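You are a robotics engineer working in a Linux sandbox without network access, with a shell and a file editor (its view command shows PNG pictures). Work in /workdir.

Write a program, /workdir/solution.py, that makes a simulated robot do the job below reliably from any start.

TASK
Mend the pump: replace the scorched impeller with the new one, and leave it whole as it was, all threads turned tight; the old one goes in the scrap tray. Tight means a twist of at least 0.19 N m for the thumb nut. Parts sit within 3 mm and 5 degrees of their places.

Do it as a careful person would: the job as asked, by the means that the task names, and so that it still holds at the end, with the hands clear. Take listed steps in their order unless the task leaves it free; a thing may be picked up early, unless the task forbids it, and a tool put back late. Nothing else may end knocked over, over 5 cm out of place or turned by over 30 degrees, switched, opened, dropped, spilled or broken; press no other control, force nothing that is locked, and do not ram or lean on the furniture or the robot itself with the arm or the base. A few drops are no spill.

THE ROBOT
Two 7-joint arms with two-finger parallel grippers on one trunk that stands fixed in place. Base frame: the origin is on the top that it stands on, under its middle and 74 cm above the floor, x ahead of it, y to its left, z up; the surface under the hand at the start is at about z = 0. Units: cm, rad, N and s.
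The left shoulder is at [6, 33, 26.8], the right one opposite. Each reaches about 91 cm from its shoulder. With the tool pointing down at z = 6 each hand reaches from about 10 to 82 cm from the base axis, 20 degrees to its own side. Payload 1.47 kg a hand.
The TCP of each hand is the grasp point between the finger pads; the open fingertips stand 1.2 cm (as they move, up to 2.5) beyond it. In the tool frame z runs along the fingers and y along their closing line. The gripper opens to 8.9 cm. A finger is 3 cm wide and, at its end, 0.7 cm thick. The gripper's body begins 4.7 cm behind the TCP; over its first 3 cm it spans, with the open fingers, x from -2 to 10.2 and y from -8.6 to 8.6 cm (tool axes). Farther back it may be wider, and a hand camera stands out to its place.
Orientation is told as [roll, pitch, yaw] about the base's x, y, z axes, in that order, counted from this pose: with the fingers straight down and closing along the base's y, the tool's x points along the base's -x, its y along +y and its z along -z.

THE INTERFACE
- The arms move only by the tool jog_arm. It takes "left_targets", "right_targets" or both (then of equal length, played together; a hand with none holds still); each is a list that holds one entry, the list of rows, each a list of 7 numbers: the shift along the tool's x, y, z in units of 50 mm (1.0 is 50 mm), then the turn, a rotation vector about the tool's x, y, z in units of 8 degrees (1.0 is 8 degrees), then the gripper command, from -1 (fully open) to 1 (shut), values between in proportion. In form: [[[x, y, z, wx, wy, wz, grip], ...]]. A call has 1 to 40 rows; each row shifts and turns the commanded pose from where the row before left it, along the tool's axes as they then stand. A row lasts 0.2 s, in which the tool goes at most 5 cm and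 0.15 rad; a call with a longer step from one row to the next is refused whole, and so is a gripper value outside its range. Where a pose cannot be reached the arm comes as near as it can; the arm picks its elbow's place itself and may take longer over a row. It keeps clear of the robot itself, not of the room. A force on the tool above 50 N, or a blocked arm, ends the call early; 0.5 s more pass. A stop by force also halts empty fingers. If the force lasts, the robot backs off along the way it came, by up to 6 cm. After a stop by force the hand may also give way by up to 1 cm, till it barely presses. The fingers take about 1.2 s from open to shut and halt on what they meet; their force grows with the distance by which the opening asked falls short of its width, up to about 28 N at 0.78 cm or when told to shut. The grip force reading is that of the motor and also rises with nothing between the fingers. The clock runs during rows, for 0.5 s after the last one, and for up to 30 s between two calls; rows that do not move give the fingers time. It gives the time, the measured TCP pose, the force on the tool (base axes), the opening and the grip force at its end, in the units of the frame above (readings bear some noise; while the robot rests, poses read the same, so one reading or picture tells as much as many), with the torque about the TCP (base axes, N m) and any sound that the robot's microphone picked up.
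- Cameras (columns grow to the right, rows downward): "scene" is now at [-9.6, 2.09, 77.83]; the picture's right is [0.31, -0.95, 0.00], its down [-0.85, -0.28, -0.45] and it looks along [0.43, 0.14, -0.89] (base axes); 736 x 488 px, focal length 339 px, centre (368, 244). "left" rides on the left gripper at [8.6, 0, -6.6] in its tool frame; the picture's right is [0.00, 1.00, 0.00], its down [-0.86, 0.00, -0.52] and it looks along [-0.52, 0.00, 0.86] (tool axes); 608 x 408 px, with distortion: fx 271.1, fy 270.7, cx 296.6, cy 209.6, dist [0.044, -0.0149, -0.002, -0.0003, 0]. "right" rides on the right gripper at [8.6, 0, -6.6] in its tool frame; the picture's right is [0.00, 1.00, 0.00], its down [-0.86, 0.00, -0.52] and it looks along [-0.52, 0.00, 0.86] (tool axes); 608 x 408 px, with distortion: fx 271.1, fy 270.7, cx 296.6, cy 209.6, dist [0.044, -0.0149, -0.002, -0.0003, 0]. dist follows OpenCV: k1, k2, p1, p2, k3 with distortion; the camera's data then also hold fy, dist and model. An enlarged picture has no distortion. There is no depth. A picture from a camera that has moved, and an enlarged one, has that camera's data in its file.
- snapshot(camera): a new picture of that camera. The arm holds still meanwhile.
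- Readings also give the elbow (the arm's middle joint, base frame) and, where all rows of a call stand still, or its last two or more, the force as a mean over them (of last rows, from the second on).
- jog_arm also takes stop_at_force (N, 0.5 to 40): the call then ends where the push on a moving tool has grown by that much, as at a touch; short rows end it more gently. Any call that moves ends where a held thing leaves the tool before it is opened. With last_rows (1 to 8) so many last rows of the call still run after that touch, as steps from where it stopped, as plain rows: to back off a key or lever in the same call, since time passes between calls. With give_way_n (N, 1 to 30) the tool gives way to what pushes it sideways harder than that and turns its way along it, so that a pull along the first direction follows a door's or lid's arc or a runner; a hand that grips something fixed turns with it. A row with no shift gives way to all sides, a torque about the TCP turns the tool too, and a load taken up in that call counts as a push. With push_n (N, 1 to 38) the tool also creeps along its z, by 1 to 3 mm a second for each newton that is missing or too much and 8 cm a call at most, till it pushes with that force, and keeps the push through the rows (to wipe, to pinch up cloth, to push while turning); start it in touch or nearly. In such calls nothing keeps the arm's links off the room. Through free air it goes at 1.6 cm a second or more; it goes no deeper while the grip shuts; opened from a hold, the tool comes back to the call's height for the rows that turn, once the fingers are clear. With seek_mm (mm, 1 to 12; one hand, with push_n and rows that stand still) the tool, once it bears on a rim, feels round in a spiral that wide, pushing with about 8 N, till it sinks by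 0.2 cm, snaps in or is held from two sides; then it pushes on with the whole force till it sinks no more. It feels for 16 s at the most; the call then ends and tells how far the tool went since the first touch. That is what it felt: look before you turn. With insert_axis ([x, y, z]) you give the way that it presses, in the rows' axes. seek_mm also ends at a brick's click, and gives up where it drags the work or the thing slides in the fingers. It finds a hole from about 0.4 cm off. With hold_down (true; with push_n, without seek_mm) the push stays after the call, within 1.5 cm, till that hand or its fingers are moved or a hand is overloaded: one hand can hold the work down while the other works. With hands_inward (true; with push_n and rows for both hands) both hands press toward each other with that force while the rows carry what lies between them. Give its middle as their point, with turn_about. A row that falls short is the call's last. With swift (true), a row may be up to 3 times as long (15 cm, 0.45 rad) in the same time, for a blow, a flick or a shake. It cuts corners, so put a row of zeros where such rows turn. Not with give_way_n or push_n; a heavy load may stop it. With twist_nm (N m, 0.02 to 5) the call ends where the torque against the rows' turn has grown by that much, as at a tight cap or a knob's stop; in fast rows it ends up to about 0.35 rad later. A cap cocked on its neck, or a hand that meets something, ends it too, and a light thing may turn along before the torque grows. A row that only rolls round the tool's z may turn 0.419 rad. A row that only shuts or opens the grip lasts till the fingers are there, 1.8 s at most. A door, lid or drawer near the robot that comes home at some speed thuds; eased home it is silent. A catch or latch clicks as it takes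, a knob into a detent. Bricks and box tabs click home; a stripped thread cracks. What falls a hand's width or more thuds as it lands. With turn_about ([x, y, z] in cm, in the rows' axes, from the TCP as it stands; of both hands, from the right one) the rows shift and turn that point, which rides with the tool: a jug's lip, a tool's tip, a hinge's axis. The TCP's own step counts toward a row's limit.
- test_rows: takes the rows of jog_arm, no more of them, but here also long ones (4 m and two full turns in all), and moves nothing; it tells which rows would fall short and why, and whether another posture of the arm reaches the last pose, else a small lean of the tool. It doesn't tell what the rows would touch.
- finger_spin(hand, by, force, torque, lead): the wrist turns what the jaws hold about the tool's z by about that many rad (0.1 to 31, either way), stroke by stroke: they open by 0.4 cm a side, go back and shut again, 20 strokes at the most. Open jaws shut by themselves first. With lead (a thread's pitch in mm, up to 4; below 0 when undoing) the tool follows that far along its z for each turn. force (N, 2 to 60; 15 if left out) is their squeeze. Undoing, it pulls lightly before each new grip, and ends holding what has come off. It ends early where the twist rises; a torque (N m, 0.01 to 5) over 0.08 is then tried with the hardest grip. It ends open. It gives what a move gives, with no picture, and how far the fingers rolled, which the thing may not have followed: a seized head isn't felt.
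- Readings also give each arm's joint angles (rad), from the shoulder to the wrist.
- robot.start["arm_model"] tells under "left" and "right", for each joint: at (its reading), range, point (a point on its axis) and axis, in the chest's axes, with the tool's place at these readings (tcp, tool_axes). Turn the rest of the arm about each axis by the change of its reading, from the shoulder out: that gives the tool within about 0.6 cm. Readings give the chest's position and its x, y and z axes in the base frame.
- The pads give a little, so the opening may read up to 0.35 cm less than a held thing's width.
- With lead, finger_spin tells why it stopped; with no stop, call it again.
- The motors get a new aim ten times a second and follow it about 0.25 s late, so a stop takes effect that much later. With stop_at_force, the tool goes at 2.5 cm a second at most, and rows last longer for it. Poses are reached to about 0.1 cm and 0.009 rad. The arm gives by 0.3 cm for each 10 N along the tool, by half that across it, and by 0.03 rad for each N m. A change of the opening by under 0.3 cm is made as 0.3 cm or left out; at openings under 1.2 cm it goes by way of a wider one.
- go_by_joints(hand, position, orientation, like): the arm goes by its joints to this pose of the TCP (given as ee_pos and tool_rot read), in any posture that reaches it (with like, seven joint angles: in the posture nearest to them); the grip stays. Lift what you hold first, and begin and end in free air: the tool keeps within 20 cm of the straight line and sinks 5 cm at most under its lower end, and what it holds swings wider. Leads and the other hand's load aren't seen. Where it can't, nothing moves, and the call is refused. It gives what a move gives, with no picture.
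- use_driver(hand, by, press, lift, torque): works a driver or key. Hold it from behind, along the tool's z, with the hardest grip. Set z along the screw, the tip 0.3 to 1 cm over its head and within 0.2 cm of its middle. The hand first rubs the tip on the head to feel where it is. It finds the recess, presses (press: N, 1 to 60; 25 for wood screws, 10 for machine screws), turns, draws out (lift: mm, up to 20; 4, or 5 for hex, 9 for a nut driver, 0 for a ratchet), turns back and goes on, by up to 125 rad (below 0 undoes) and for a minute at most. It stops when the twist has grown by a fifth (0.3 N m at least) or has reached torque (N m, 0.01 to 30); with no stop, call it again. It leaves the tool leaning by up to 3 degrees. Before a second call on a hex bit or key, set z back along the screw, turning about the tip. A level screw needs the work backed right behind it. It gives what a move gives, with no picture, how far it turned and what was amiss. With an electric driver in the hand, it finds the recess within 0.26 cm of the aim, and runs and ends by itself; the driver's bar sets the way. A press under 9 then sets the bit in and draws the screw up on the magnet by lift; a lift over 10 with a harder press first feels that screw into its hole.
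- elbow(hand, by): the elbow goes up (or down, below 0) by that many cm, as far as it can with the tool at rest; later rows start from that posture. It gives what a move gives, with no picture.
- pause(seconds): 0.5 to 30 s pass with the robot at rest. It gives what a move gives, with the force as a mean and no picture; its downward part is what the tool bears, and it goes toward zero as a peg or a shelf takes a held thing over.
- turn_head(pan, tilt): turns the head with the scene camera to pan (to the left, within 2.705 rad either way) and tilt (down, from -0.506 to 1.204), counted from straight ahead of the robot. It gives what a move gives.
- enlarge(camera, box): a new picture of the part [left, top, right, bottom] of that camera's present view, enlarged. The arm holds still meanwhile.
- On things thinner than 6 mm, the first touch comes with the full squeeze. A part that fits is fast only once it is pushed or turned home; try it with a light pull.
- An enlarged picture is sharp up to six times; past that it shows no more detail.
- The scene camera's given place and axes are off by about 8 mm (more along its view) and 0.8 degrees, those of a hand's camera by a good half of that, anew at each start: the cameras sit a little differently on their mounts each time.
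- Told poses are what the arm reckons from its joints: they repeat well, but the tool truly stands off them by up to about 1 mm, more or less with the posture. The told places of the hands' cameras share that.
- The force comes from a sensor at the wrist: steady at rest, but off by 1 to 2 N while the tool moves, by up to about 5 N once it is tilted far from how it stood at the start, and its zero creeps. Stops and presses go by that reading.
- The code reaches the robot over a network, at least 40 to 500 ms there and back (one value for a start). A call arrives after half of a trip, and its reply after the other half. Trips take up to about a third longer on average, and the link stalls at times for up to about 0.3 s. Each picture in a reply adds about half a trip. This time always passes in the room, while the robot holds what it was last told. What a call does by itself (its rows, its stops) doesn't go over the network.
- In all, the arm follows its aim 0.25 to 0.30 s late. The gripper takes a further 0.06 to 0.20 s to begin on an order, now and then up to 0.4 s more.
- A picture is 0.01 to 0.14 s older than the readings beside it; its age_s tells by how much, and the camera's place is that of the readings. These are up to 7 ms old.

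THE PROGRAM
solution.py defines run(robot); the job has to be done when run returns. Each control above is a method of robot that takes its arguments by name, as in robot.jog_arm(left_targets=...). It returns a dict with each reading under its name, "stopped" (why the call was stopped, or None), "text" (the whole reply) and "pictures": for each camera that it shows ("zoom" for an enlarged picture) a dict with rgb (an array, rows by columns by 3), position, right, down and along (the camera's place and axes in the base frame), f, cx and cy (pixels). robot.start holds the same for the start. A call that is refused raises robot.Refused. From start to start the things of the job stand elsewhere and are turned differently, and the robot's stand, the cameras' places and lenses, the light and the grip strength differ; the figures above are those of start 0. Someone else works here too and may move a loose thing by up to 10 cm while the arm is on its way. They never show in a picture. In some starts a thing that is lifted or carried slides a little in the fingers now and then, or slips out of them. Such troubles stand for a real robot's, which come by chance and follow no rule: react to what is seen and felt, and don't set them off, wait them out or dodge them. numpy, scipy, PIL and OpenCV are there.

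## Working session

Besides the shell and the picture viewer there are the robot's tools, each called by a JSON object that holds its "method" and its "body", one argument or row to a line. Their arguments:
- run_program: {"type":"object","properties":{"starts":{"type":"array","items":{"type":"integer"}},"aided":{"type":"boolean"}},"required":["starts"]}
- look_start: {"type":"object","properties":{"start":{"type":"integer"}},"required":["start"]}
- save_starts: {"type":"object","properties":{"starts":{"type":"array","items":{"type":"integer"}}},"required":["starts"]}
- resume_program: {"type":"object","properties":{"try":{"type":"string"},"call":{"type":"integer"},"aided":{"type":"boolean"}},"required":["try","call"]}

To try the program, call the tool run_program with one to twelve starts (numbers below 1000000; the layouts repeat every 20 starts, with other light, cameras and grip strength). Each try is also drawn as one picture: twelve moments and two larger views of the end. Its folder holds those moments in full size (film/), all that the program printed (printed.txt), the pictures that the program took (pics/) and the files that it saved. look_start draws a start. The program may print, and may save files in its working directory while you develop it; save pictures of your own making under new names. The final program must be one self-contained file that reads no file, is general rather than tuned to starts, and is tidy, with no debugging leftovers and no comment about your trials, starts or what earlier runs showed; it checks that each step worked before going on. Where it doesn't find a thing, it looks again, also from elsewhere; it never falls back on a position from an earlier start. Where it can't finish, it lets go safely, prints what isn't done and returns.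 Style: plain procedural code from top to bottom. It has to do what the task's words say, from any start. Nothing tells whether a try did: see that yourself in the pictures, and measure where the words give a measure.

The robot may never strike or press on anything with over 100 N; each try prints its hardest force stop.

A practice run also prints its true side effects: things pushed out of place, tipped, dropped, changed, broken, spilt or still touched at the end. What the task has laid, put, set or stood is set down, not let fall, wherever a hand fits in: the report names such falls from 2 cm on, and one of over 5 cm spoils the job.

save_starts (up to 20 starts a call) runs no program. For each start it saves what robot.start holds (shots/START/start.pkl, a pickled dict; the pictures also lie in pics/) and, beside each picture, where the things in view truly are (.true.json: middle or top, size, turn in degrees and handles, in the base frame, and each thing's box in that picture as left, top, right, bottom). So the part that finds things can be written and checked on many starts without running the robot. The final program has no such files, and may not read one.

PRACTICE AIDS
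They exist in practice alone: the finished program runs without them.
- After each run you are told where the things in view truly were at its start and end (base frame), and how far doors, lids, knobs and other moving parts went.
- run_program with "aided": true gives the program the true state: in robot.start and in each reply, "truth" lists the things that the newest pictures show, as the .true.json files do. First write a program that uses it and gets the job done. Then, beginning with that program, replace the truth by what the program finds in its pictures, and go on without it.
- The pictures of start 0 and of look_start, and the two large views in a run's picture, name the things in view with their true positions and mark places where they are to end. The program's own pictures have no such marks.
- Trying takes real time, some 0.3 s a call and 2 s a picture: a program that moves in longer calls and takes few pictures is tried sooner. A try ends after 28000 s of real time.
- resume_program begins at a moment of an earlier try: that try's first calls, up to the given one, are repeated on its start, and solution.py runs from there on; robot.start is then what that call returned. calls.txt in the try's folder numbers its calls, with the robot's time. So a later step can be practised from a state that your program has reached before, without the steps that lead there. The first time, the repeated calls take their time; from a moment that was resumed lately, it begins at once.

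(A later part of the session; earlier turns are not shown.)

{"method": "run_program", "body": {
  "starts": [20,21,23,24,25,27,28,33,34,38],
  "aided": true
}}

```text
start 20: the program ran to its end; ended at 28 s after 21 calls; force stops 0; side effects: none; picture: runs/015_start20/film.png
truly, at the start (base frame, cm): new impeller middle [24.5, 10.9, 1.8], turned -118.0 degrees; pump cover middle [19.6, 2.6, 11.4], turned -90.0 degrees; thumb nut middle [23.7, 3.0, 11.3], turned -90.0 degrees; thumb nut middle [16.3, 7.7, 11.3], turned -90.0 degrees; thumb nut middle [15.5, -1.3, 11.3], turned -90.0 degrees; scrap top [25.6, 27.4, 0.4], turned -99.0 degrees; pump leaflet middle [51.0, 6.3, 13.3], turned -81.0 degrees; copper elbow middle [36.5, 50.0, 1.4], turned 130.0 degrees; masking tape middle [56.0, 42.0, 1.3], turned -65.0 degrees; scrap tray middle [25.6, 27.4, 1.3], turned -99.0 degrees
truly, at the end (base frame, cm): new impeller middle [24.5, 10.9, 1.8], turned -118.0 degrees; pump cover middle [19.6, 2.6, 11.4], turned -90.0 degrees; thumb nut middle [23.7, 3.0, 11.3], turned -90.0 degrees; thumb nut middle [16.3, 7.7, 11.3], turned -90.0 degrees; scrap top [25.6, 27.4, 0.4], turned -99.0 degrees; scrap tray middle [25.6, 27.4, 1.3], turned -99.0 degrees; pump leaflet middle [51.0, 6.3, 13.3], turned -81.0 degrees; copper elbow middle [36.5, 50.0, 1.4], turned 130.0 degrees
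 t 8.2 p [-47.96, 35.05, 42.02] r [-0.005, 0.0, 2.061] F [-0.1, 0.2, -0.1] T [-0.02, -0.01, -0.01] w 8.89 g 0.0 j7 1.909
[-2.527, 0.428, -0.888, 1.059, 0.337, 1.796, 1.909]
 t 12.5 p [18.51, 3.11, 26.91] r [-0.011, 0.004, -1.566] F [0.3, 0.2, -0.3] T [-0.04, 0.04, -0.01] w 8.89 g 0.1 j7 -0.525
 t 13.8 p [18.54, -3.42, 20.05] r [0.004, -0.002, -1.572] F [0.2, -0.2, 0.0] T [0.03, 0.04, -0.01] w 8.89 g 0.1 j7 -0.63
 t 15.1 p [23.55, 3.16, 19.01] r [0.001, -0.005, -1.572] F [0.2, 0.1, 0.1] T [-0.03, 0.02, -0.01] w 8.89 g 0.1 j7 -0.55
 t 17.8 p [18.42, 3.01, 18.53] r [-0.007, 0.003, -2.967] F [0.3, 0.3, -0.2] T [-0.06, 0.05, 0.0] w 8.89 g 0.1 j7 0.833
 t 20.9 p [18.49, 3.18, 18.49] r [0.001, 0.0, 1.833] F [0.3, 0.1, -0.5] T [-0.02, 0.04, 0.0] w 8.89 g 0.0 j7 2.187

start 21: the program ran to its end; ended at 31 s after 17 calls; force stops 0; side effects: none; picture: runs/015_start21/film.png
truly, at the start (base frame, cm): new impeller middle [15.2, 11.1, 1.8], turned 125.0 degrees; thrust bush middle [23.5, 8.0, 10.8], turned -90.0 degrees; pump cover middle [24.6, 7.5, 11.4], turned -90.0 degrees; thumb nut middle [28.7, 8.0, 11.3], turned -90.0 degrees; thumb nut middle [21.3, 12.7, 11.3], turned -90.0 degrees; thumb nut middle [20.5, 3.7, 11.3], turned -90.0 degrees; scorched impeller middle [23.5, 8.0, 8.4], turned -90.0 degrees; scrap top [32.5, 25.7, 0.4], turned 125.0 degrees; copper elbow middle [41.5, 55.0, 1.4], turned 130.0 degrees; masking tape middle [61.0, 47.0, 1.3], turned -65.0 degrees; pump leaflet middle [62.5, 5.7, 13.3], turned -89.0 degrees; scrap tray middle [32.5, 25.7, 1.3], turned 125.0 degrees
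truly, at the end (base frame, cm): new impeller middle [15.2, 11.1, 1.8], turned 125.0 degrees; thrust bush middle [23.5, 8.0, 10.8], turned -90.0 degrees; pump cover middle [24.6, 7.5, 11.4], turned -90.0 degrees; thumb nut middle [21.3, 12.7, 11.3], turned -90.0 degrees; thumb nut middle [20.5, 3.7, 11.3], turned -90.0 degrees; scorched impeller middle [23.5, 8.0, 8.4], turned -90.0 degrees; scrap top [32.5, 25.7, 0.4], turned 125.0 degrees; scrap tray middle [32.5, 25.7, 1.3], turned 125.0 degrees
 t 7.6 p [-48.07, 34.78, 41.98] r [-0.004, -0.004, 2.06] F [-0.4, 0.2, 0.0] T [-0.02, -0.06, 0.01] w 8.88 g 0.0 j7 1.815
[-2.405, 0.529, -1.18, 1.049, 0.51, 1.841, 1.815]
 t 14.2 p [23.48, 8.01, 27.0] r [0.0, -0.003, -1.569] F [0.0, 0.1, 0.3] T [-0.02, -0.01, 0.0] w 8.88 g 0.0 j7 -0.428
 t 16.4 p [23.56, 1.41, 20.09] r [0.007, 0.002, -1.569] F [0.0, -0.1, 0.1] T [0.02, 0.0, 0.0] w 8.88 g 0.0 j7 -0.524
 t 18.5 p [28.54, 7.98, 18.9] r [-0.004, -0.007, -1.569] F [0.1, 0.3, 0.3] T [-0.05, 0.01, 0.01] w 8.88 g 0.0 j7 -0.494
 t 22.1 p [23.46, 8.02, 18.52] r [-0.003, 0.005, -2.97] F [0.1, 0.0, 0.0] T [0.0, 0.01, 0.01] w 8.88 g 0.0 j7 0.991
 t 26.2 p [23.48, 8.02, 18.49] r [0.0, -0.001, 1.834] F [0.3, 0.1, 0.0] T [-0.01, 0.04, -0.01] w 8.88 g 0.0 j7 2.464

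start 23: the program ran to its end; ended at 26 s after 17 calls; force stops 0; side effects: none; picture: runs/015_start23/film.png
truly, at the start (base frame, cm): new impeller middle [12.8, -3.8, 1.8], turned -109.0 degrees; pump cover middle [29.6, 7.5, 11.4], turned -90.0 degrees; thumb nut middle [33.7, 8.0, 11.3], turned -90.0 degrees; thumb nut middle [26.3, 12.7, 11.3], turned -90.0 degrees; thumb nut middle [25.5, 3.7, 11.3], turned -90.0 degrees; scrap top [20.8, 33.6, 0.4], turned -105.0 degrees; pump leaflet middle [54.4, 4.0, 13.3], turned -95.0 degrees; outlet fitting middle [10.5, 59.0, 1.4], turned -3.0 degrees
truly, at the end (base frame, cm): new impeller middle [12.8, -3.8, 1.8], turned -109.0 degrees; pump cover middle [29.6, 7.5, 11.4], turned -90.0 degrees; thumb nut middle [33.7, 8.0, 11.3], turned -90.0 degrees; thumb nut middle [26.3, 12.7, 11.3], turned -90.0 degrees; thumb nut middle [25.5, 3.7, 11.3], turned -90.0 degrees; scrap top [20.8, 33.6, 0.4], turned -105.0 degrees; scrap tray middle [20.8, 33.6, 1.3], turned -105.0 degrees; pump leaflet middle [54.4, 4.0, 13.3], turned -95.0 degrees
 t 6.2 p [-47.96, 35.01, 42.14] r [0.0, 0.002, 1.932] F [-0.3, 0.1, -0.2] T [-0.03, -0.05, 0.0] w 8.88 g 0.1 j7 1.834
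[-2.639, 0.375, -0.684, 1.066, 0.237, 1.773, 1.834]
 t 11.3 p [28.53, 8.11, 27.07] r [-0.003, 0.005, -1.574] F [-0.1, -0.3, 0.7] T [0.04, 0.0, -0.01] w 8.88 g 0.2 j7 -0.513
 t 12.8 p [28.52, 1.47, 20.03] r [0.002, -0.002, -1.572] F [0.6, 0.0, -0.2] T [-0.01, 0.1, -0.01] w 8.88 g 0.1 j7 -0.632
 t 14.4 p [33.44, 8.05, 18.98] r [-0.002, -0.005, -1.572] F [0.1, 0.0, 0.1] T [0.01, 0.01, -0.01] w 8.88 g 0.0 j7 -0.546
 t 17.3 p [28.47, 7.92, 18.46] r [-0.005, 0.002, -2.967] F [0.2, 0.0, 0.0] T [0.0, 0.03, 0.0] w 8.88 g 0.1 j7 0.904
 t 20.7 p [28.56, 8.04, 18.45] r [0.0, -0.005, 1.835] F [-0.1, -0.3, 0.3] T [0.04, -0.01, -0.01] w 8.88 g 0.0 j7 2.384

start 24: the program ran to its end; ended at 28 s after 17 calls; force stops 0; side effects: none; picture: runs/015_start24/film.png
truly, at the start (base frame, cm): new impeller middle [23.8, 3.8, 1.8], turned 110.0 degrees; pump cover middle [24.6, 22.6, 11.4], turned -90.0 degrees; thumb nut middle [28.7, 23.0, 11.3], turned -90.0 degrees; thumb nut middle [21.3, 27.7, 11.3], turned -90.0 degrees; thumb nut middle [20.5, 18.7, 11.3], turned -90.0 degrees; pump leaflet middle [48.8, 25.9, 13.3], turned -84.0 degrees; scrap tray middle [22.1, 46.8, 1.3], turned -115.0 degrees; tool box lid middle [60.4, -26.0, 16.7], turned to -0.0 degrees (shut 0.0, open 105.0)
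truly, at the end (base frame, cm): new impeller middle [23.8, 3.8, 1.8], turned 110.0 degrees; pump cover middle [24.6, 22.6, 11.4], turned -90.0 degrees; thumb nut middle [28.7, 23.0, 11.3], turned -90.0 degrees; thumb nut middle [21.3, 27.7, 11.3], turned -90.0 degrees; thumb nut middle [20.5, 18.7, 11.3], turned -90.0 degrees; pump leaflet middle [48.8, 25.9, 13.3], turned -84.0 degrees; chiller plate middle [30.5, -31.4, 1.5], turned 0.0 degrees
truly, parts that move: tool box lid turns from 0 (shut) to 105 (open) degrees: -0 at the start, -0 to -0 on the way, -0 at the end
 t 7.5 p [-48.04, 34.83, 42.12] r [-0.002, 0.002, 2.059] F [0.2, 0.0, 0.5] T [-0.02, 0.03, 0.0] w 8.88 g 0.1 j7 1.902
[-2.527, 0.433, -0.899, 1.051, 0.342, 1.799, 1.902]
 t 13.0 p [23.55, 23.18, 27.11] r [0.003, 0.001, -1.572] F [-0.1, -0.1, 0.5] T [0.0, -0.02, -0.01] w 8.88 g 0.2 j7 -0.272
 t 14.7 p [23.49, 16.56, 19.95] r [-0.003, 0.0, -1.572] F [-0.1, -0.2, -0.1] T [0.02, -0.01, 0.01] w 8.88 g 0.0 j7 -0.321
 t 16.4 p [28.55, 23.14, 19.02] r [0.0, -0.003, -1.565] F [0.1, -0.4, -0.1] T [0.07, 0.0, 0.02] w 8.88 g 0.0 j7 -0.37
 t 20.0 p [23.4, 23.03, 18.56] r [-0.004, -0.002, -2.972] F [0.2, 0.0, -0.1] T [0.01, 0.03, 0.01] w 8.88 g 0.0 j7 1.065
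 t 23.5 p [23.49, 23.17, 18.36] r [0.002, -0.002, 1.836] F [0.2, -0.2, 0.0] T [0.05, 0.02, 0.0] w 8.88 g 0.2 j7 2.468

start 25: the program ran to its end; ended at 26 s after 17 calls; force stops 0; side effects: none; picture: runs/015_start25/film.png
truly, at the start (base frame, cm): new impeller middle [35.5, -6.3, 1.8], turned -60.0 degrees; thrust bush middle [23.5, 23.0, 10.8], turned -90.0 degrees; pump cover middle [24.6, 22.5, 11.4], turned -90.0 degrees; thumb nut middle [28.7, 23.0, 11.3], turned -90.0 degrees; thumb nut middle [21.3, 27.7, 11.3], turned -90.0 degrees; thumb nut middle [20.5, 18.7, 11.3], turned -90.0 degrees; pump leaflet middle [55.1, 19.9, 13.3], turned -104.0 degrees; scrap tray middle [21.6, 48.6, 1.3], turned -108.0 degrees; tool box lid middle [60.4, -26.0, 16.7], turned to -0.0 degrees (shut 0.0, open 105.0); copper elbow middle [41.5, 70.0, 1.4], turned 130.0 degrees
truly, at the end (base frame, cm): new impeller middle [35.5, -6.3, 1.8], turned -60.0 degrees; thrust bush middle [23.5, 23.0, 10.8], turned -90.0 degrees; pump cover middle [24.6, 22.5, 11.4], turned -90.0 degrees; thumb nut middle [28.7, 23.0, 11.3], turned -90.0 degrees; thumb nut middle [21.3, 27.7, 11.3], turned -90.0 degrees; thumb nut middle [20.5, 18.7, 11.3], turned -90.0 degrees; chiller plate middle [30.5, -31.4, 1.5], turned 0.0 degrees; tool box lid middle [60.4, -26.0, 16.7], turned to -0.0 degrees (shut 0.0, open 105.0); pump leaflet middle [55.1, 19.9, 13.3], turned -104.0 degrees; tool box middle [60.5, -26.0, 6.2], turned -88.0 degrees; chiller plate middle [30.5, -39.6, 1.5], turned 0.0 degrees; plate rest middle [30.5, -43.7, 0.6], turned -90.0 degrees
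truly, parts that move: tool box lid turns from 0 (shut) to 105 (open) degrees: -0 at the start, -0 to -0 on the way, -0 at the end
 t 8.8 p [-47.92, 34.96, 41.97] r [-0.005, 0.002, 2.059] F [0.1, 0.4, 0.4] T [-0.05, 0.01, 0.0] w 8.88 g 0.0 j7 1.84
[-2.421, 0.503, -1.121, 1.054, 0.464, 1.831, 1.84]
 t 13.1 p [23.46, 22.94, 27.12] r [0.0, 0.0, -1.571] F [0.3, 0.2, 0.5] T [-0.03, 0.04, -0.01] w 8.88 g 0.0 j7 -0.257
 t 14.4 p [23.58, 16.35, 19.94] r [0.0, 0.002, -1.571] F [0.0, 0.2, 0.5] T [-0.05, 0.0, 0.01] w 8.88 g 0.0 j7 -0.311
 t 15.6 p [28.53, 22.91, 18.99] r [-0.002, -0.002, -1.569] F [-0.1, 0.1, 0.9] T [-0.01, -0.02, -0.01] w 8.88 g 0.0 j7 -0.344
 t 18.3 p [23.46, 22.9, 18.51] r [0.0, 0.002, -2.971] F [0.3, 0.1, 0.4] T [-0.02, 0.03, 0.0] w 8.88 g 0.1 j7 1.089
 t 21.4 p [23.48, 22.93, 18.45] r [-0.002, 0.0, 1.832] F [0.1, 0.1, 0.6] T [-0.01, 0.01, 0.01] w 8.88 g 0.1 j7 2.496

start 27: the program ran to its end; ended at 32 s after 22 calls; force stops 0; side effects: none; picture: runs/015_start27/film.png
truly, at the start (base frame, cm): new impeller middle [21.8, -9.5, 1.8], turned 154.0 degrees; pump cover middle [19.6, 2.6, 11.4], turned -90.0 degrees; thumb nut middle [23.7, 3.0, 11.3], turned -90.0 degrees; thumb nut middle [16.3, 7.7, 11.3], turned -90.0 degrees; thumb nut middle [15.5, -1.3, 11.3], turned -90.0 degrees; scrap top [31.3, 30.8, 0.4], turned -83.0 degrees; scrap tray middle [31.3, 30.8, 1.3], turned -83.0 degrees; pump leaflet middle [54.1, 1.3, 13.3], turned -91.0 degrees; copper elbow middle [36.5, 50.0, 1.4], turned 130.0 degrees; masking tape middle [56.0, 42.0, 1.3], turned -65.0 degrees
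truly, at the end (base frame, cm): new impeller middle [21.8, -9.5, 1.8], turned 154.0 degrees; pump cover middle [19.6, 2.6, 11.4], turned -90.0 degrees; thumb nut middle [23.7, 3.0, 11.3], turned -90.0 degrees; thumb nut middle [16.3, 7.7, 11.3], turned -90.0 degrees; thumb nut middle [15.5, -1.3, 11.3], turned -90.0 degrees; scrap top [31.3, 30.8, 0.4], turned -83.0 degrees; pump leaflet middle [54.1, 1.3, 13.3], turned -91.0 degrees
 t 10.7 p [-48.03, 35.02, 41.95] r [-0.002, 0.002, -2.129] F [-0.3, -0.1, 0.0] T [0.02, -0.04, 0.02] w 8.87 g 0.1 j7 -1.552
[-0.648, -1.0, -1.145, 0.988, -1.241, 2.196, -1.552]
 t 15.4 p [18.49, 3.11, 27.07] r [0.003, -0.004, -1.571] F [0.1, 0.3, 0.2] T [-0.04, 0.0, 0.0] w 8.87 g 0.0 j7 -0.49
 t 16.9 p [18.56, -3.42, 19.97] r [-0.002, 0.005, -1.571] F [-0.5, -0.1, 0.2] T [0.02, -0.1, 0.0] w 8.87 g 0.0 j7 -0.616
 t 18.5 p [23.45, 3.06, 18.91] r [-0.002, -0.007, -1.571] F [-0.4, 0.2, 0.0] T [0.0, -0.07, -0.01] w 8.87 g 0.0 j7 -0.539
 t 21.3 p [18.57, 3.13, 18.56] r [-0.004, 0.002, -2.965] F [-0.5, 0.3, 0.4] T [-0.01, -0.07, -0.01] w 8.87 g 0.0 j7 0.862
 t 24.5 p [18.5, 3.09, 18.5] r [-0.002, 0.002, 1.829] F [-0.2, -0.3, 0.1] T [0.06, -0.04, 0.0] w 8.87 g 0.1 j7 2.232

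start 28: the program ran to its end; ended at 24 s after 17 calls; force stops 0; side effects: none; picture: runs/015_start28/film.png
truly, at the start (base frame, cm): new impeller middle [22.1, -0.4, 1.8], turned 117.0 degrees; pump cover middle [24.6, 12.5, 11.4], turned -90.0 degrees; thumb nut middle [28.7, 13.0, 11.3], turned -90.0 degrees; thumb nut middle [21.3, 17.7, 11.3], turned -90.0 degrees; thumb nut middle [20.5, 8.7, 11.3], turned -90.0 degrees; scrap top [28.7, 29.5, 0.4], turned -159.0 degrees; pump leaflet middle [52.9, 16.9, 13.3], turned -104.0 degrees; copper elbow middle [41.5, 60.0, 1.4], turned 130.0 degrees; masking tape middle [61.0, 52.0, 1.3], turned -65.0 degrees; scrap tray middle [28.7, 29.5, 1.3], turned -159.0 degrees
truly, at the end (base frame, cm): new impeller middle [22.1, -0.4, 1.8], turned 117.0 degrees; pump cover middle [24.6, 12.5, 11.4], turned -90.0 degrees; thumb nut middle [28.7, 13.0, 11.3], turned -90.0 degrees; thumb nut middle [21.3, 17.7, 11.3], turned -90.0 degrees; thumb nut middle [20.5, 8.7, 11.3], turned -90.0 degrees; scrap top [28.7, 29.5, 0.4], turned -159.0 degrees; scrap tray middle [28.7, 29.5, 1.3], turned -159.0 degrees; pump leaflet middle [52.9, 16.9, 13.3], turned -104.0 degrees
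 t 7.8 p [-47.96, 34.96, 42.1] r [0.002, 0.0, 2.056] F [0.0, 0.1, 0.2] T [-0.02, -0.01, 0.0] w 8.88 g 0.1 j7 1.861
[-2.442, 0.468, -1.049, 1.065, 0.414, 1.806, 1.861]
 t 12.0 p [23.46, 12.89, 27.01] r [0.002, 0.0, -1.569] F [-0.2, -0.2, 0.5] T [0.03, -0.03, 0.0] w 8.88 g 0.1 j7 -0.354
 t 13.3 p [23.55, 6.35, 19.91] r [-0.007, -0.002, -1.567] F [-0.5, -0.2, 0.1] T [0.03, -0.06, 0.0] w 8.88 g 0.0 j7 -0.45
 t 14.6 p [28.5, 12.97, 19.08] r [0.0, 0.0, -1.576] F [-0.3, 0.2, 0.0] T [-0.02, -0.05, 0.0] w 8.88 g 0.1 j7 -0.414
 t 17.2 p [23.46, 12.85, 18.43] r [0.002, 0.003, -2.963] F [-0.2, 0.5, 0.3] T [-0.08, -0.02, 0.0] w 8.88 g 0.0 j7 1.056
 t 20.3 p [23.49, 12.86, 18.57] r [-0.002, -0.003, 1.829] F [-0.3, 0.4, 0.3] T [-0.06, -0.04, 0.0] w 8.88 g 0.0 j7 2.532

start 33: the program ran to its end; ended at 24 s after 17 calls; force stops 0; side effects: none; picture: runs/015_start33/film.png
truly, at the start (base frame, cm): new impeller middle [3.3, 10.2, 1.8], turned -73.0 degrees; pump cover middle [19.6, 7.6, 11.4], turned -90.0 degrees; thumb nut middle [23.7, 8.0, 11.3], turned -90.0 degrees; thumb nut middle [16.3, 12.7, 11.3], turned -90.0 degrees; thumb nut middle [15.5, 3.7, 11.3], turned -90.0 degrees; scrap top [26.2, 37.8, 0.4], turned -65.0 degrees; pump leaflet middle [53.7, 10.0, 13.3], turned -79.0 degrees; copper elbow middle [36.5, 55.0, 1.4], turned 130.0 degrees; masking tape middle [56.0, 47.0, 1.3], turned -65.0 degrees
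truly, at the end (base frame, cm): new impeller middle [3.3, 10.2, 1.8], turned -73.0 degrees; scrap top [26.2, 37.8, 0.4], turned -65.0 degrees; scrap tray middle [26.2, 37.8, 1.3], turned -65.0 degrees
 t 7.5 p [-48.03, 35.0, 42.02] r [-0.002, 0.002, 2.056] F [0.3, 0.0, 0.5] T [0.02, 0.04, 0.0] w 8.88 g 0.1 j7 1.822
[-2.405, 0.522, -1.166, 1.049, 0.494, 1.838, 1.822]
 t 12.0 p [18.48, 8.02, 27.03] r [-0.002, 0.005, -1.568] F [0.5, 0.1, 0.3] T [0.0, 0.07, 0.01] w 8.88 g 0.5 j7 -0.349
 t 13.3 p [18.5, 1.45, 19.99] r [0.0, -0.004, -1.577] F [0.0, 0.1, 0.0] T [-0.02, 0.01, 0.0] w 8.88 g 0.1 j7 -0.428
 t 14.6 p [23.53, 8.06, 18.93] r [-0.006, 0.002, -1.568] F [0.3, 0.3, 0.2] T [-0.05, 0.05, -0.01] w 8.88 g 0.0 j7 -0.422
 t 17.4 p [18.5, 7.98, 18.61] r [0.002, 0.009, -2.969] F [0.3, 0.3, 0.0] T [-0.05, 0.04, 0.0] w 8.88 g 0.1 j7 1.075
 t 20.5 p [18.45, 7.99, 18.51] r [-0.002, -0.002, 1.834] F [0.3, 0.1, -0.5] T [-0.01, 0.05, 0.0] w 8.88 g 0.1 j7 2.539

start 34: the program ran to its end; ended at 34 s after 22 calls; force stops 0; side effects: none; picture: runs/015_start34/film.png
truly, at the start (base frame, cm): new impeller middle [31.9, -9.5, 1.8], turned -111.0 degrees; thrust bush middle [28.5, 3.0, 10.8], turned -90.0 degrees; pump cover middle [29.6, 2.6, 11.4], turned -90.0 degrees; thumb nut middle [33.7, 3.0, 11.3], turned -90.0 degrees; thumb nut middle [26.3, 7.7, 11.3], turned -90.0 degrees; thumb nut middle [25.5, -1.3, 11.3], turned -90.0 degrees; scrap top [37.7, 17.9, 0.4], turned 132.0 degrees; scrap tray middle [37.7, 17.9, 1.3], turned 132.0 degrees; pump leaflet middle [65.5, 3.8, 13.3], turned -87.0 degrees
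truly, at the end (base frame, cm): new impeller middle [31.9, -9.5, 1.8], turned -111.0 degrees; thrust bush middle [28.5, 3.0, 10.8], turned -90.0 degrees; pump cover middle [29.6, 2.6, 11.4], turned -90.0 degrees; thumb nut middle [33.7, 3.0, 11.3], turned -90.0 degrees; thumb nut middle [26.3, 7.7, 11.3], turned -90.0 degrees; thumb nut middle [25.5, -1.3, 11.3], turned -90.0 degrees; scrap top [37.7, 17.9, 0.4], turned 132.0 degrees; scrap tray middle [37.7, 17.9, 1.3], turned 132.0 degrees; pump leaflet middle [65.5, 3.8, 13.3], turned -87.0 degrees
 t 10.8 p [-47.96, 35.03, 42.04] r [-0.002, 0.005, -2.131] F [0.2, 0.6, 0.2] T [-0.06, 0.03, -0.01] w 8.87 g 0.1 j7 -1.648
[-0.724, -0.791, -1.482, 1.012, -0.894, 2.011, -1.648]
 t 15.8 p [28.47, 3.08, 27.01] r [0.0, 0.002, -1.569] F [-0.2, 0.1, -0.5] T [0.0, -0.03, 0.01] w 8.87 g 0.1 j7 -0.607
 t 17.4 p [28.57, -3.42, 19.95] r [0.002, 0.007, -1.569] F [0.0, -0.1, -0.2] T [0.01, -0.01, 0.0] w 8.87 g 0.0 j7 -0.728
 t 19.0 p [33.53, 3.18, 18.92] r [0.0, -0.007, -1.571] F [0.2, -0.1, -0.1] T [0.04, 0.02, 0.0] w 8.87 g 0.1 j7 -0.648
 t 22.0 p [28.44, 3.05, 18.61] r [-0.004, 0.002, -2.969] F [0.0, 0.0, 0.0] T [0.0, 0.0, 0.01] w 8.87 g 0.0 j7 0.803
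 t 25.4 p [28.55, 3.11, 18.52] r [0.004, 0.0, 1.834] F [-0.1, 0.0, -0.1] T [0.0, -0.02, 0.0] w 8.87 g 0.0 j7 2.274

start 38: the program ran to its end; ended at 24 s after 15 calls; force stops 0; side effects: none; picture: runs/015_start38/film.png
truly, at the start (base frame, cm): new impeller middle [20.3, 34.0, 1.8], turned -36.0 degrees; thrust bush middle [28.5, 18.0, 10.8], turned -90.0 degrees; pump cover middle [29.6, 17.6, 11.4], turned -90.0 degrees; thumb nut middle [33.7, 18.0, 11.3], turned -90.0 degrees; thumb nut middle [26.3, 22.7, 11.3], turned -90.0 degrees; thumb nut middle [25.5, 13.7, 11.3], turned -90.0 degrees; pump leaflet middle [57.4, 14.3, 13.3], turned -95.0 degrees; copper elbow middle [46.5, 65.0, 1.4], turned 130.0 degrees; scrap tray middle [20.6, 52.5, 1.3], turned -78.0 degrees; outlet fitting middle [10.5, 69.0, 1.4], turned -3.0 degrees; masking tape middle [66.0, 57.0, 1.3], turned -65.0 degrees
truly, at the end (base frame, cm): new impeller middle [20.3, 34.0, 1.8], turned -36.0 degrees; thrust bush middle [28.5, 18.0, 10.8], turned -90.0 degrees; pump cover middle [29.6, 17.6, 11.4], turned -90.0 degrees; thumb nut middle [33.7, 18.0, 11.3], turned -90.0 degrees; thumb nut middle [26.3, 22.7, 11.3], turned -90.0 degrees; thumb nut middle [25.5, 13.7, 11.3], turned -90.0 degrees; scrap top [20.6, 52.5, 0.4], turned -78.0 degrees; pump leaflet middle [57.4, 14.3, 13.3], turned -95.0 degrees; scrap tray middle [20.6, 52.5, 1.3], turned -78.0 degrees
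 t 7.3 p [-48.05, 35.03, 42.0] r [-0.002, 0.002, 2.056] F [0.2, -0.2, 0.3] T [0.0, 0.01, 0.0] w 8.89 g 0.0 j7 1.822
[-2.405, 0.525, -1.168, 1.047, 0.497, 1.84, 1.822]
 t 12.9 p [28.44, 18.11, 27.04] r [-0.002, -0.003, -1.564] F [0.0, -0.2, -0.1] T [0.03, 0.0, 0.0] w 8.89 g 0.1 j7 -0.386
 t 14.8 p [28.54, 11.53, 19.95] r [0.005, 0.003, -1.573] F [-0.1, -0.1, 0.4] T [0.01, 0.0, 0.01] w 8.89 g 0.0 j7 -0.447
 t 16.5 p [33.48, 18.15, 18.86] r [-0.002, -0.003, -1.571] F [0.1, -0.2, 0.2] T [0.03, 0.02, 0.0] w 8.89 g 0.1 j7 -0.461
 t 19.7 p [28.47, 18.07, 18.58] r [-0.002, 0.0, -2.967] F [0.1, -0.1, -0.1] T [0.02, 0.03, 0.0] w 8.89 g 0.2 j7 0.972
 t 23.3 p [28.49, 18.07, 18.4] r [0.002, -0.004, 1.836] F [0.0, -0.1, 0.0] T [0.01, 0.01, 0.0] w 8.89 g 0.0 j7 2.396
```

```bash
cd /workdir; ls runs | tail -10; ls runs/015*/pics | grep png | tr '\n' ' '
```

```text
015_start20
015_start21
015_start23
015_start24
015_start25
015_start27
015_start28
015_start33
015_start34
015_start38
000_left.png 000_right.png 000_scene.png 003_scene.png 004_zoom.png 006_right.png 008_zoom.png 011_zoom.png 013_zoom.png 015_zoom.png 018_zoom.png 020_zoom.png 023_scene.png 025_scene.png 000_left.png 000_right.png 000_scene.png 003_scene.png 004_zoom.png 006_right.png 009_zoom.png 011_zoom.png 013_zoom.png 016_zoom.png 018_zoom.png 021_zoom.png 000_left.png 000_right.png 000_scene.png 003_scene.png 004_zoom.png 006_right.png 008_zoom.png 011_zoom.png 013_zoom.png 016_zoom.png 018_zoom.png 021_zoom.png 000_left.png 000_right.png 000_scene.png 003_scene.png 004_zoom.png 006_right.png 009_zoom.png 011_zoom.png 013_zoom.png 016_zoom.png 018_zoom.png 021_zoom.png 000_left.png 000_right.png 000_scene.png 003_scene.png 004_zoom.png 006_right.png 008_zoom.png 011_zoom.png 013_zoom.png 015_zoom.png 018_zoom.png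 020_zoom.png 000_left.png 000_right.png 000_scene.png 004_scene.png 005_zoom.png 007_right.png 009_zoom.png 012_zoom.png 014_zoom.png 016_zoom.png 019_zoom.png 021_zoom.png 024_scene.png 026_scene.png 000_left.png 000_right.png 000_scene.png 003_scene.png 004_zoom.png 006_right.png 008_zoom.png 011_zoom.png 013_zoom.png 015_zoom.png 018_zoom.png 020_zoom.png 000_left.png 000_right.png 000_scene.png 003_scene.png 004_zoom.png 006_right.png 008_zoom.png 011_zoom.png 013_zoom.png 015_zoom.png 018_zoom.png 020_zoom.png 000_left.png 000_right.png 000_scene.png 004_scene.png 005_zoom.png 007_right.png 009_zoom.png 012_zoom.png 014_zoom.png 017_zoom.png 019_zoom.png 022_zoom.png 024_scene.png 026_scene.png 000_left.png 000_right.png 000_scene.png 003_scene.png 004_zoom.png 006_right.png 009_zoom.png 011_zoom.png 013_zoom.png 016_zoom.png 018_zoom.png 
```

```bash
cd /workdir; ls; ls dev runs; cat dev/lib.py; echo ------; cat dev/e12.py
```

```text
dev
pics
runs
shots
solution.py
start0
dev:
e1.py
e10.py
e11.py
e12.py
e2.py
e3.py
e4.py
e5.py
e6.py
e7.py
e8.py
e9.py
lib.py
mk.sh
mont.py
off.py

runs:
002_start4
003_start2
004_start2
005_start2
006_start2
007_start2
008_start2
009_start2
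010_start2
011_start2
012_start3
013_start3
014_start3
015_start20
015_start21
015_start23
015_start24
015_start25
015_start27
015_start28
015_start33
015_start34
015_start38
import math, json, pickle
import numpy as np, cv2
from scipy.spatial.transform import Rotation as Rot
R0=np.diag([-1.,1.,-1.])
S={}
GRIP={'left':-1.,'right':-1.}
def note(r):
    S.update({k:v for k,v in r.items() if k!='pictures'})
    return r
def pose(h):
    return np.array(S[h+'_ee_pos'],float), Rot.from_euler('xyz',S[h+'_tool_rot']).as_matrix()@R0
def down(yaw):
    return Rot.from_euler('z',yaw,degrees=True).as_matrix()@R0
def yaw_of(h): return math.degrees(S[h+'_tool_rot'][2])
def rows_between(p0,Ra,p1,Rb,grip,step=4.0,turn=0.14,n=None):
    rv=Rot.from_matrix(Ra.T@Rb).as_rotvec()
    d=np.asarray(p1,float)-p0
    n=n or max(1,int(math.ceil(max(np.linalg.norm(d)/step,np.linalg.norm(rv)/turn))))
    rows=[];R=Ra
    dR=Rot.from_rotvec(rv/n).as_matrix()
    for i in range(n):
        rows.append([float(v) for v in [*(R.T@d/n/5.0),*(np.degrees(rv/n)/8),grip]])
        R=R@dR
    return rows
def jog(robot,h,rows,**k):
    for i in range(0,len(rows),40):
        r=note(robot.jog_arm(**{h+'_targets':[rows[i:i+40]]},**k))
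        if r['stopped']: print('STOPPED',r['stopped']); break
    return r
def move(robot,h,p,R=None,step=4.0,still=0,**k):
    p0,Ra=pose(h)
    if R is None: R=Ra
    if np.isscalar(R): R=down(R)
    rows=rows_between(p0,Ra,p,R,GRIP[h],step)+[[0,0,0,0,0,0,GRIP[h]]]*still
    return jog(robot,h,rows,**k)
def w2g(w): return float(np.clip(1-2*w/8.9,-1,1))
def grip(robot,h,w):
    GRIP[h]=w2g(w)
    return jog(robot,h,[[0,0,0,0,0,0,GRIP[h]]])
def st(h,tag=''):
    print(tag,'t',S['time'],'p',S[h+'_ee_pos'],'r',S[h+'_tool_rot'],'F',S[h+'_wrist_force'],'T',S[h+'_torque'],'w',S[h+'_width'],'g',S[h+'_finger_force'],'j7',S[h+'_joint angles'][6])
def extra(r):
    import re
    for l in r['text'].split('\n'):
        if not re.match(r'(time|left_|right_|chest|head pan|(left|right) joints allow)',l): print('   >>',l)
def truth(names=None):
    for t in S.get('truth',[]):
        if names is None or any(n in t['name'] for n in names): print('   truth',t['name'],t.get('centre'),t.get('yaw'),t.get('tilt'))
def project(pic,P):
    d=np.atleast_2d(P)-pic['position']
    x=d@pic['right'];y=d@pic['down'];z=d@pic['along']
    return np.stack([pic['cx']+pic['f']*x/z,pic['cy']+pic['f']*y/z],-1)
def zoom_at(robot,h,P,size):
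    p,R=pose(h)
    c=p+R@np.array([8.6,0,-6.6]); al=R@np.array([-.5175,0,.8557]); dn=R@np.array([-.8557,0,-.5175]); rt=R[:,1]
    d=np.asarray(P)-c; z=d@al
    u=296.6+271*(d@rt)/z; v=209.6+271*(d@dn)/z; hh=271*size/2/z
    box=[max(0,u-hh*1.49),max(0,v-hh),min(608,u+hh*1.49),min(408,v+hh)]
    r=note(robot.enlarge(camera=h,box=[int(round(b)) for b in box]))
    return r['pictures']['zoom']
def roll_rows(a,g):
    n=int(math.ceil(abs(a)/0.41))
    return [[0,0,0,0,0,math.degrees(a/n)/8,g]]*n
def j7(h): return S[h+'_joint angles'][6]
def setdown(robot,h,x,y,zt,w=4.5,up=22):
    move(robot,h,[x,y,up]); move(robot,h,[x,y,zt+0.8],down(yaw_of(h)))
    r=move(robot,h,[x,y,zt-0.5],step=0.1,stop_at_force=2); st(h,'set')
    grip(robot,h,w); move(robot,h,[x,y,up],step=2)
def fk(robot,h,q):
    m=robot.start['arm_model'][h]; R=np.eye(3); t=np.zeros(3)
    for a,p,d in zip(m['axis'],m['point'],np.array(q)-m['at']):
        Q=Rot.from_rotvec(np.array(a)/np.linalg.norm(a)*d).as_matrix(); p=np.array(p)
        t=t+R@(p-Q@p); R=R@Q
    return R@np.array(m['tcp'])+t+robot.start['chest position'], R@np.array(m['tool_axes']).T
def rpy(R): return [float(v) for v in Rot.from_matrix(R@R0).as_euler('xyz')]
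def way_rows(h,way,g=None):
    p,R=pose(h); rows=[]; y0=yaw_of(h)
    for q,yaw in way:
        n=max(1,int(abs(yaw-y0)/80)+1)
        p0=p.copy()
        for i in range(1,n+1):
            q1=p0+(np.array(q)-p0)*i/n; R1=down(y0+(yaw-y0)*i/n); rows+=rows_between(p,R,q1,R1,GRIP[h] if g is None else g,n=1); p,R=q1,R1
        y0=yaw
    return rows
def short(robot,h,rows):
    r=robot.test_rows(**{h+'_targets':[rows]})
    return r.get(h+' hand would fall short','ok')
------
def canon(h):
    p,R=pose(h); s=1 if h=='left' else -1
    az=math.degrees(math.atan2(p[1]-33*s,p[0]-6)); g=az-180+s*math.degrees(j7(h))
    y=yaw_of(h); return y+360*round((g-y)/360)
def path(robot,h,way):
    p,R=pose(h); y0=canon(h); rows=[]
    for q,yaw in way:
        n=max(1,int(abs(yaw-y0)/80)+1); p0=p.copy()
        for i in range(1,n+1):
            q1=p0+(np.array(q)-p0)*i/n; R1=down(y0+(yaw-y0)*i/n); rows+=rows_between(p,R,q1,R1,GRIP[h]); p,R=q1,R1
        y0=yaw
    return jog(robot,h,rows)
def run(robot):
    note(robot.start)
    T={t['name']:t.get('centre') for t in S['truth']}
    C=np.array([round(T['pump cover'][0]-1.1,1),round(T['pump cover'][1]+0.45,1),0]); I=np.array(T['new impeller'])*[1,1,0]
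    p,R=pose('left'); az=math.degrees(math.atan2(p[1]-33,p[0]-6)); rel=canon('left')-az
    way=[([p[0],p[1],42],canon('left'))]
    for a in np.arange(az+25,160,25): way.append(([6+42*math.cos(math.radians(a)),33+42*math.sin(math.radians(a)),42],a+np.clip(rel,-300,-60)))
    way.append(([6-54,33+2,42],178+np.clip(rel,-300,-60)))
    path(robot,'left',way); st('left'); print(S['left_joint angles'])
    note(robot.snapshot(camera='scene'))
    pic=robot.start['pictures']['scene']
    uv=project(pic,np.array([[0,-20,0],[45,-20,0],[45,55,0],[5,55,0]]))
    note(robot.enlarge(camera='scene',box=[int(v) for v in [*np.maximum(uv.min(0),0),*np.minimum(uv.max(0),[736,488])]]))
    h='right'; GRIP[h]=-1
    path(robot,h,[(C+[0,0,33],-90)]); note(robot.snapshot(camera=h))
    for d,y,s in (([0,0,27],-90,20),([0,-6.5,20],-90,14),([5,0,19],-90,14),([0,0,18.5],-170,14),([0,0,18.5],-255,14)):
        path(robot,h,[(C+d,y)]); zoom_at(robot,h,C+[0,0,12],s); st(h)
    if I[1]<25:
        path(robot,h,[(C+[0,0,20],-180),(I+[0,0,20],-180)]); zoom_at(robot,h,I+[0,0,2],22)
    if abs(C[1]-3)<1:
        for pan in (1.5,2.7):
            note(robot.turn_head(pan=pan,tilt=0.6)); note(robot.snapshot(camera='scene'))
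```

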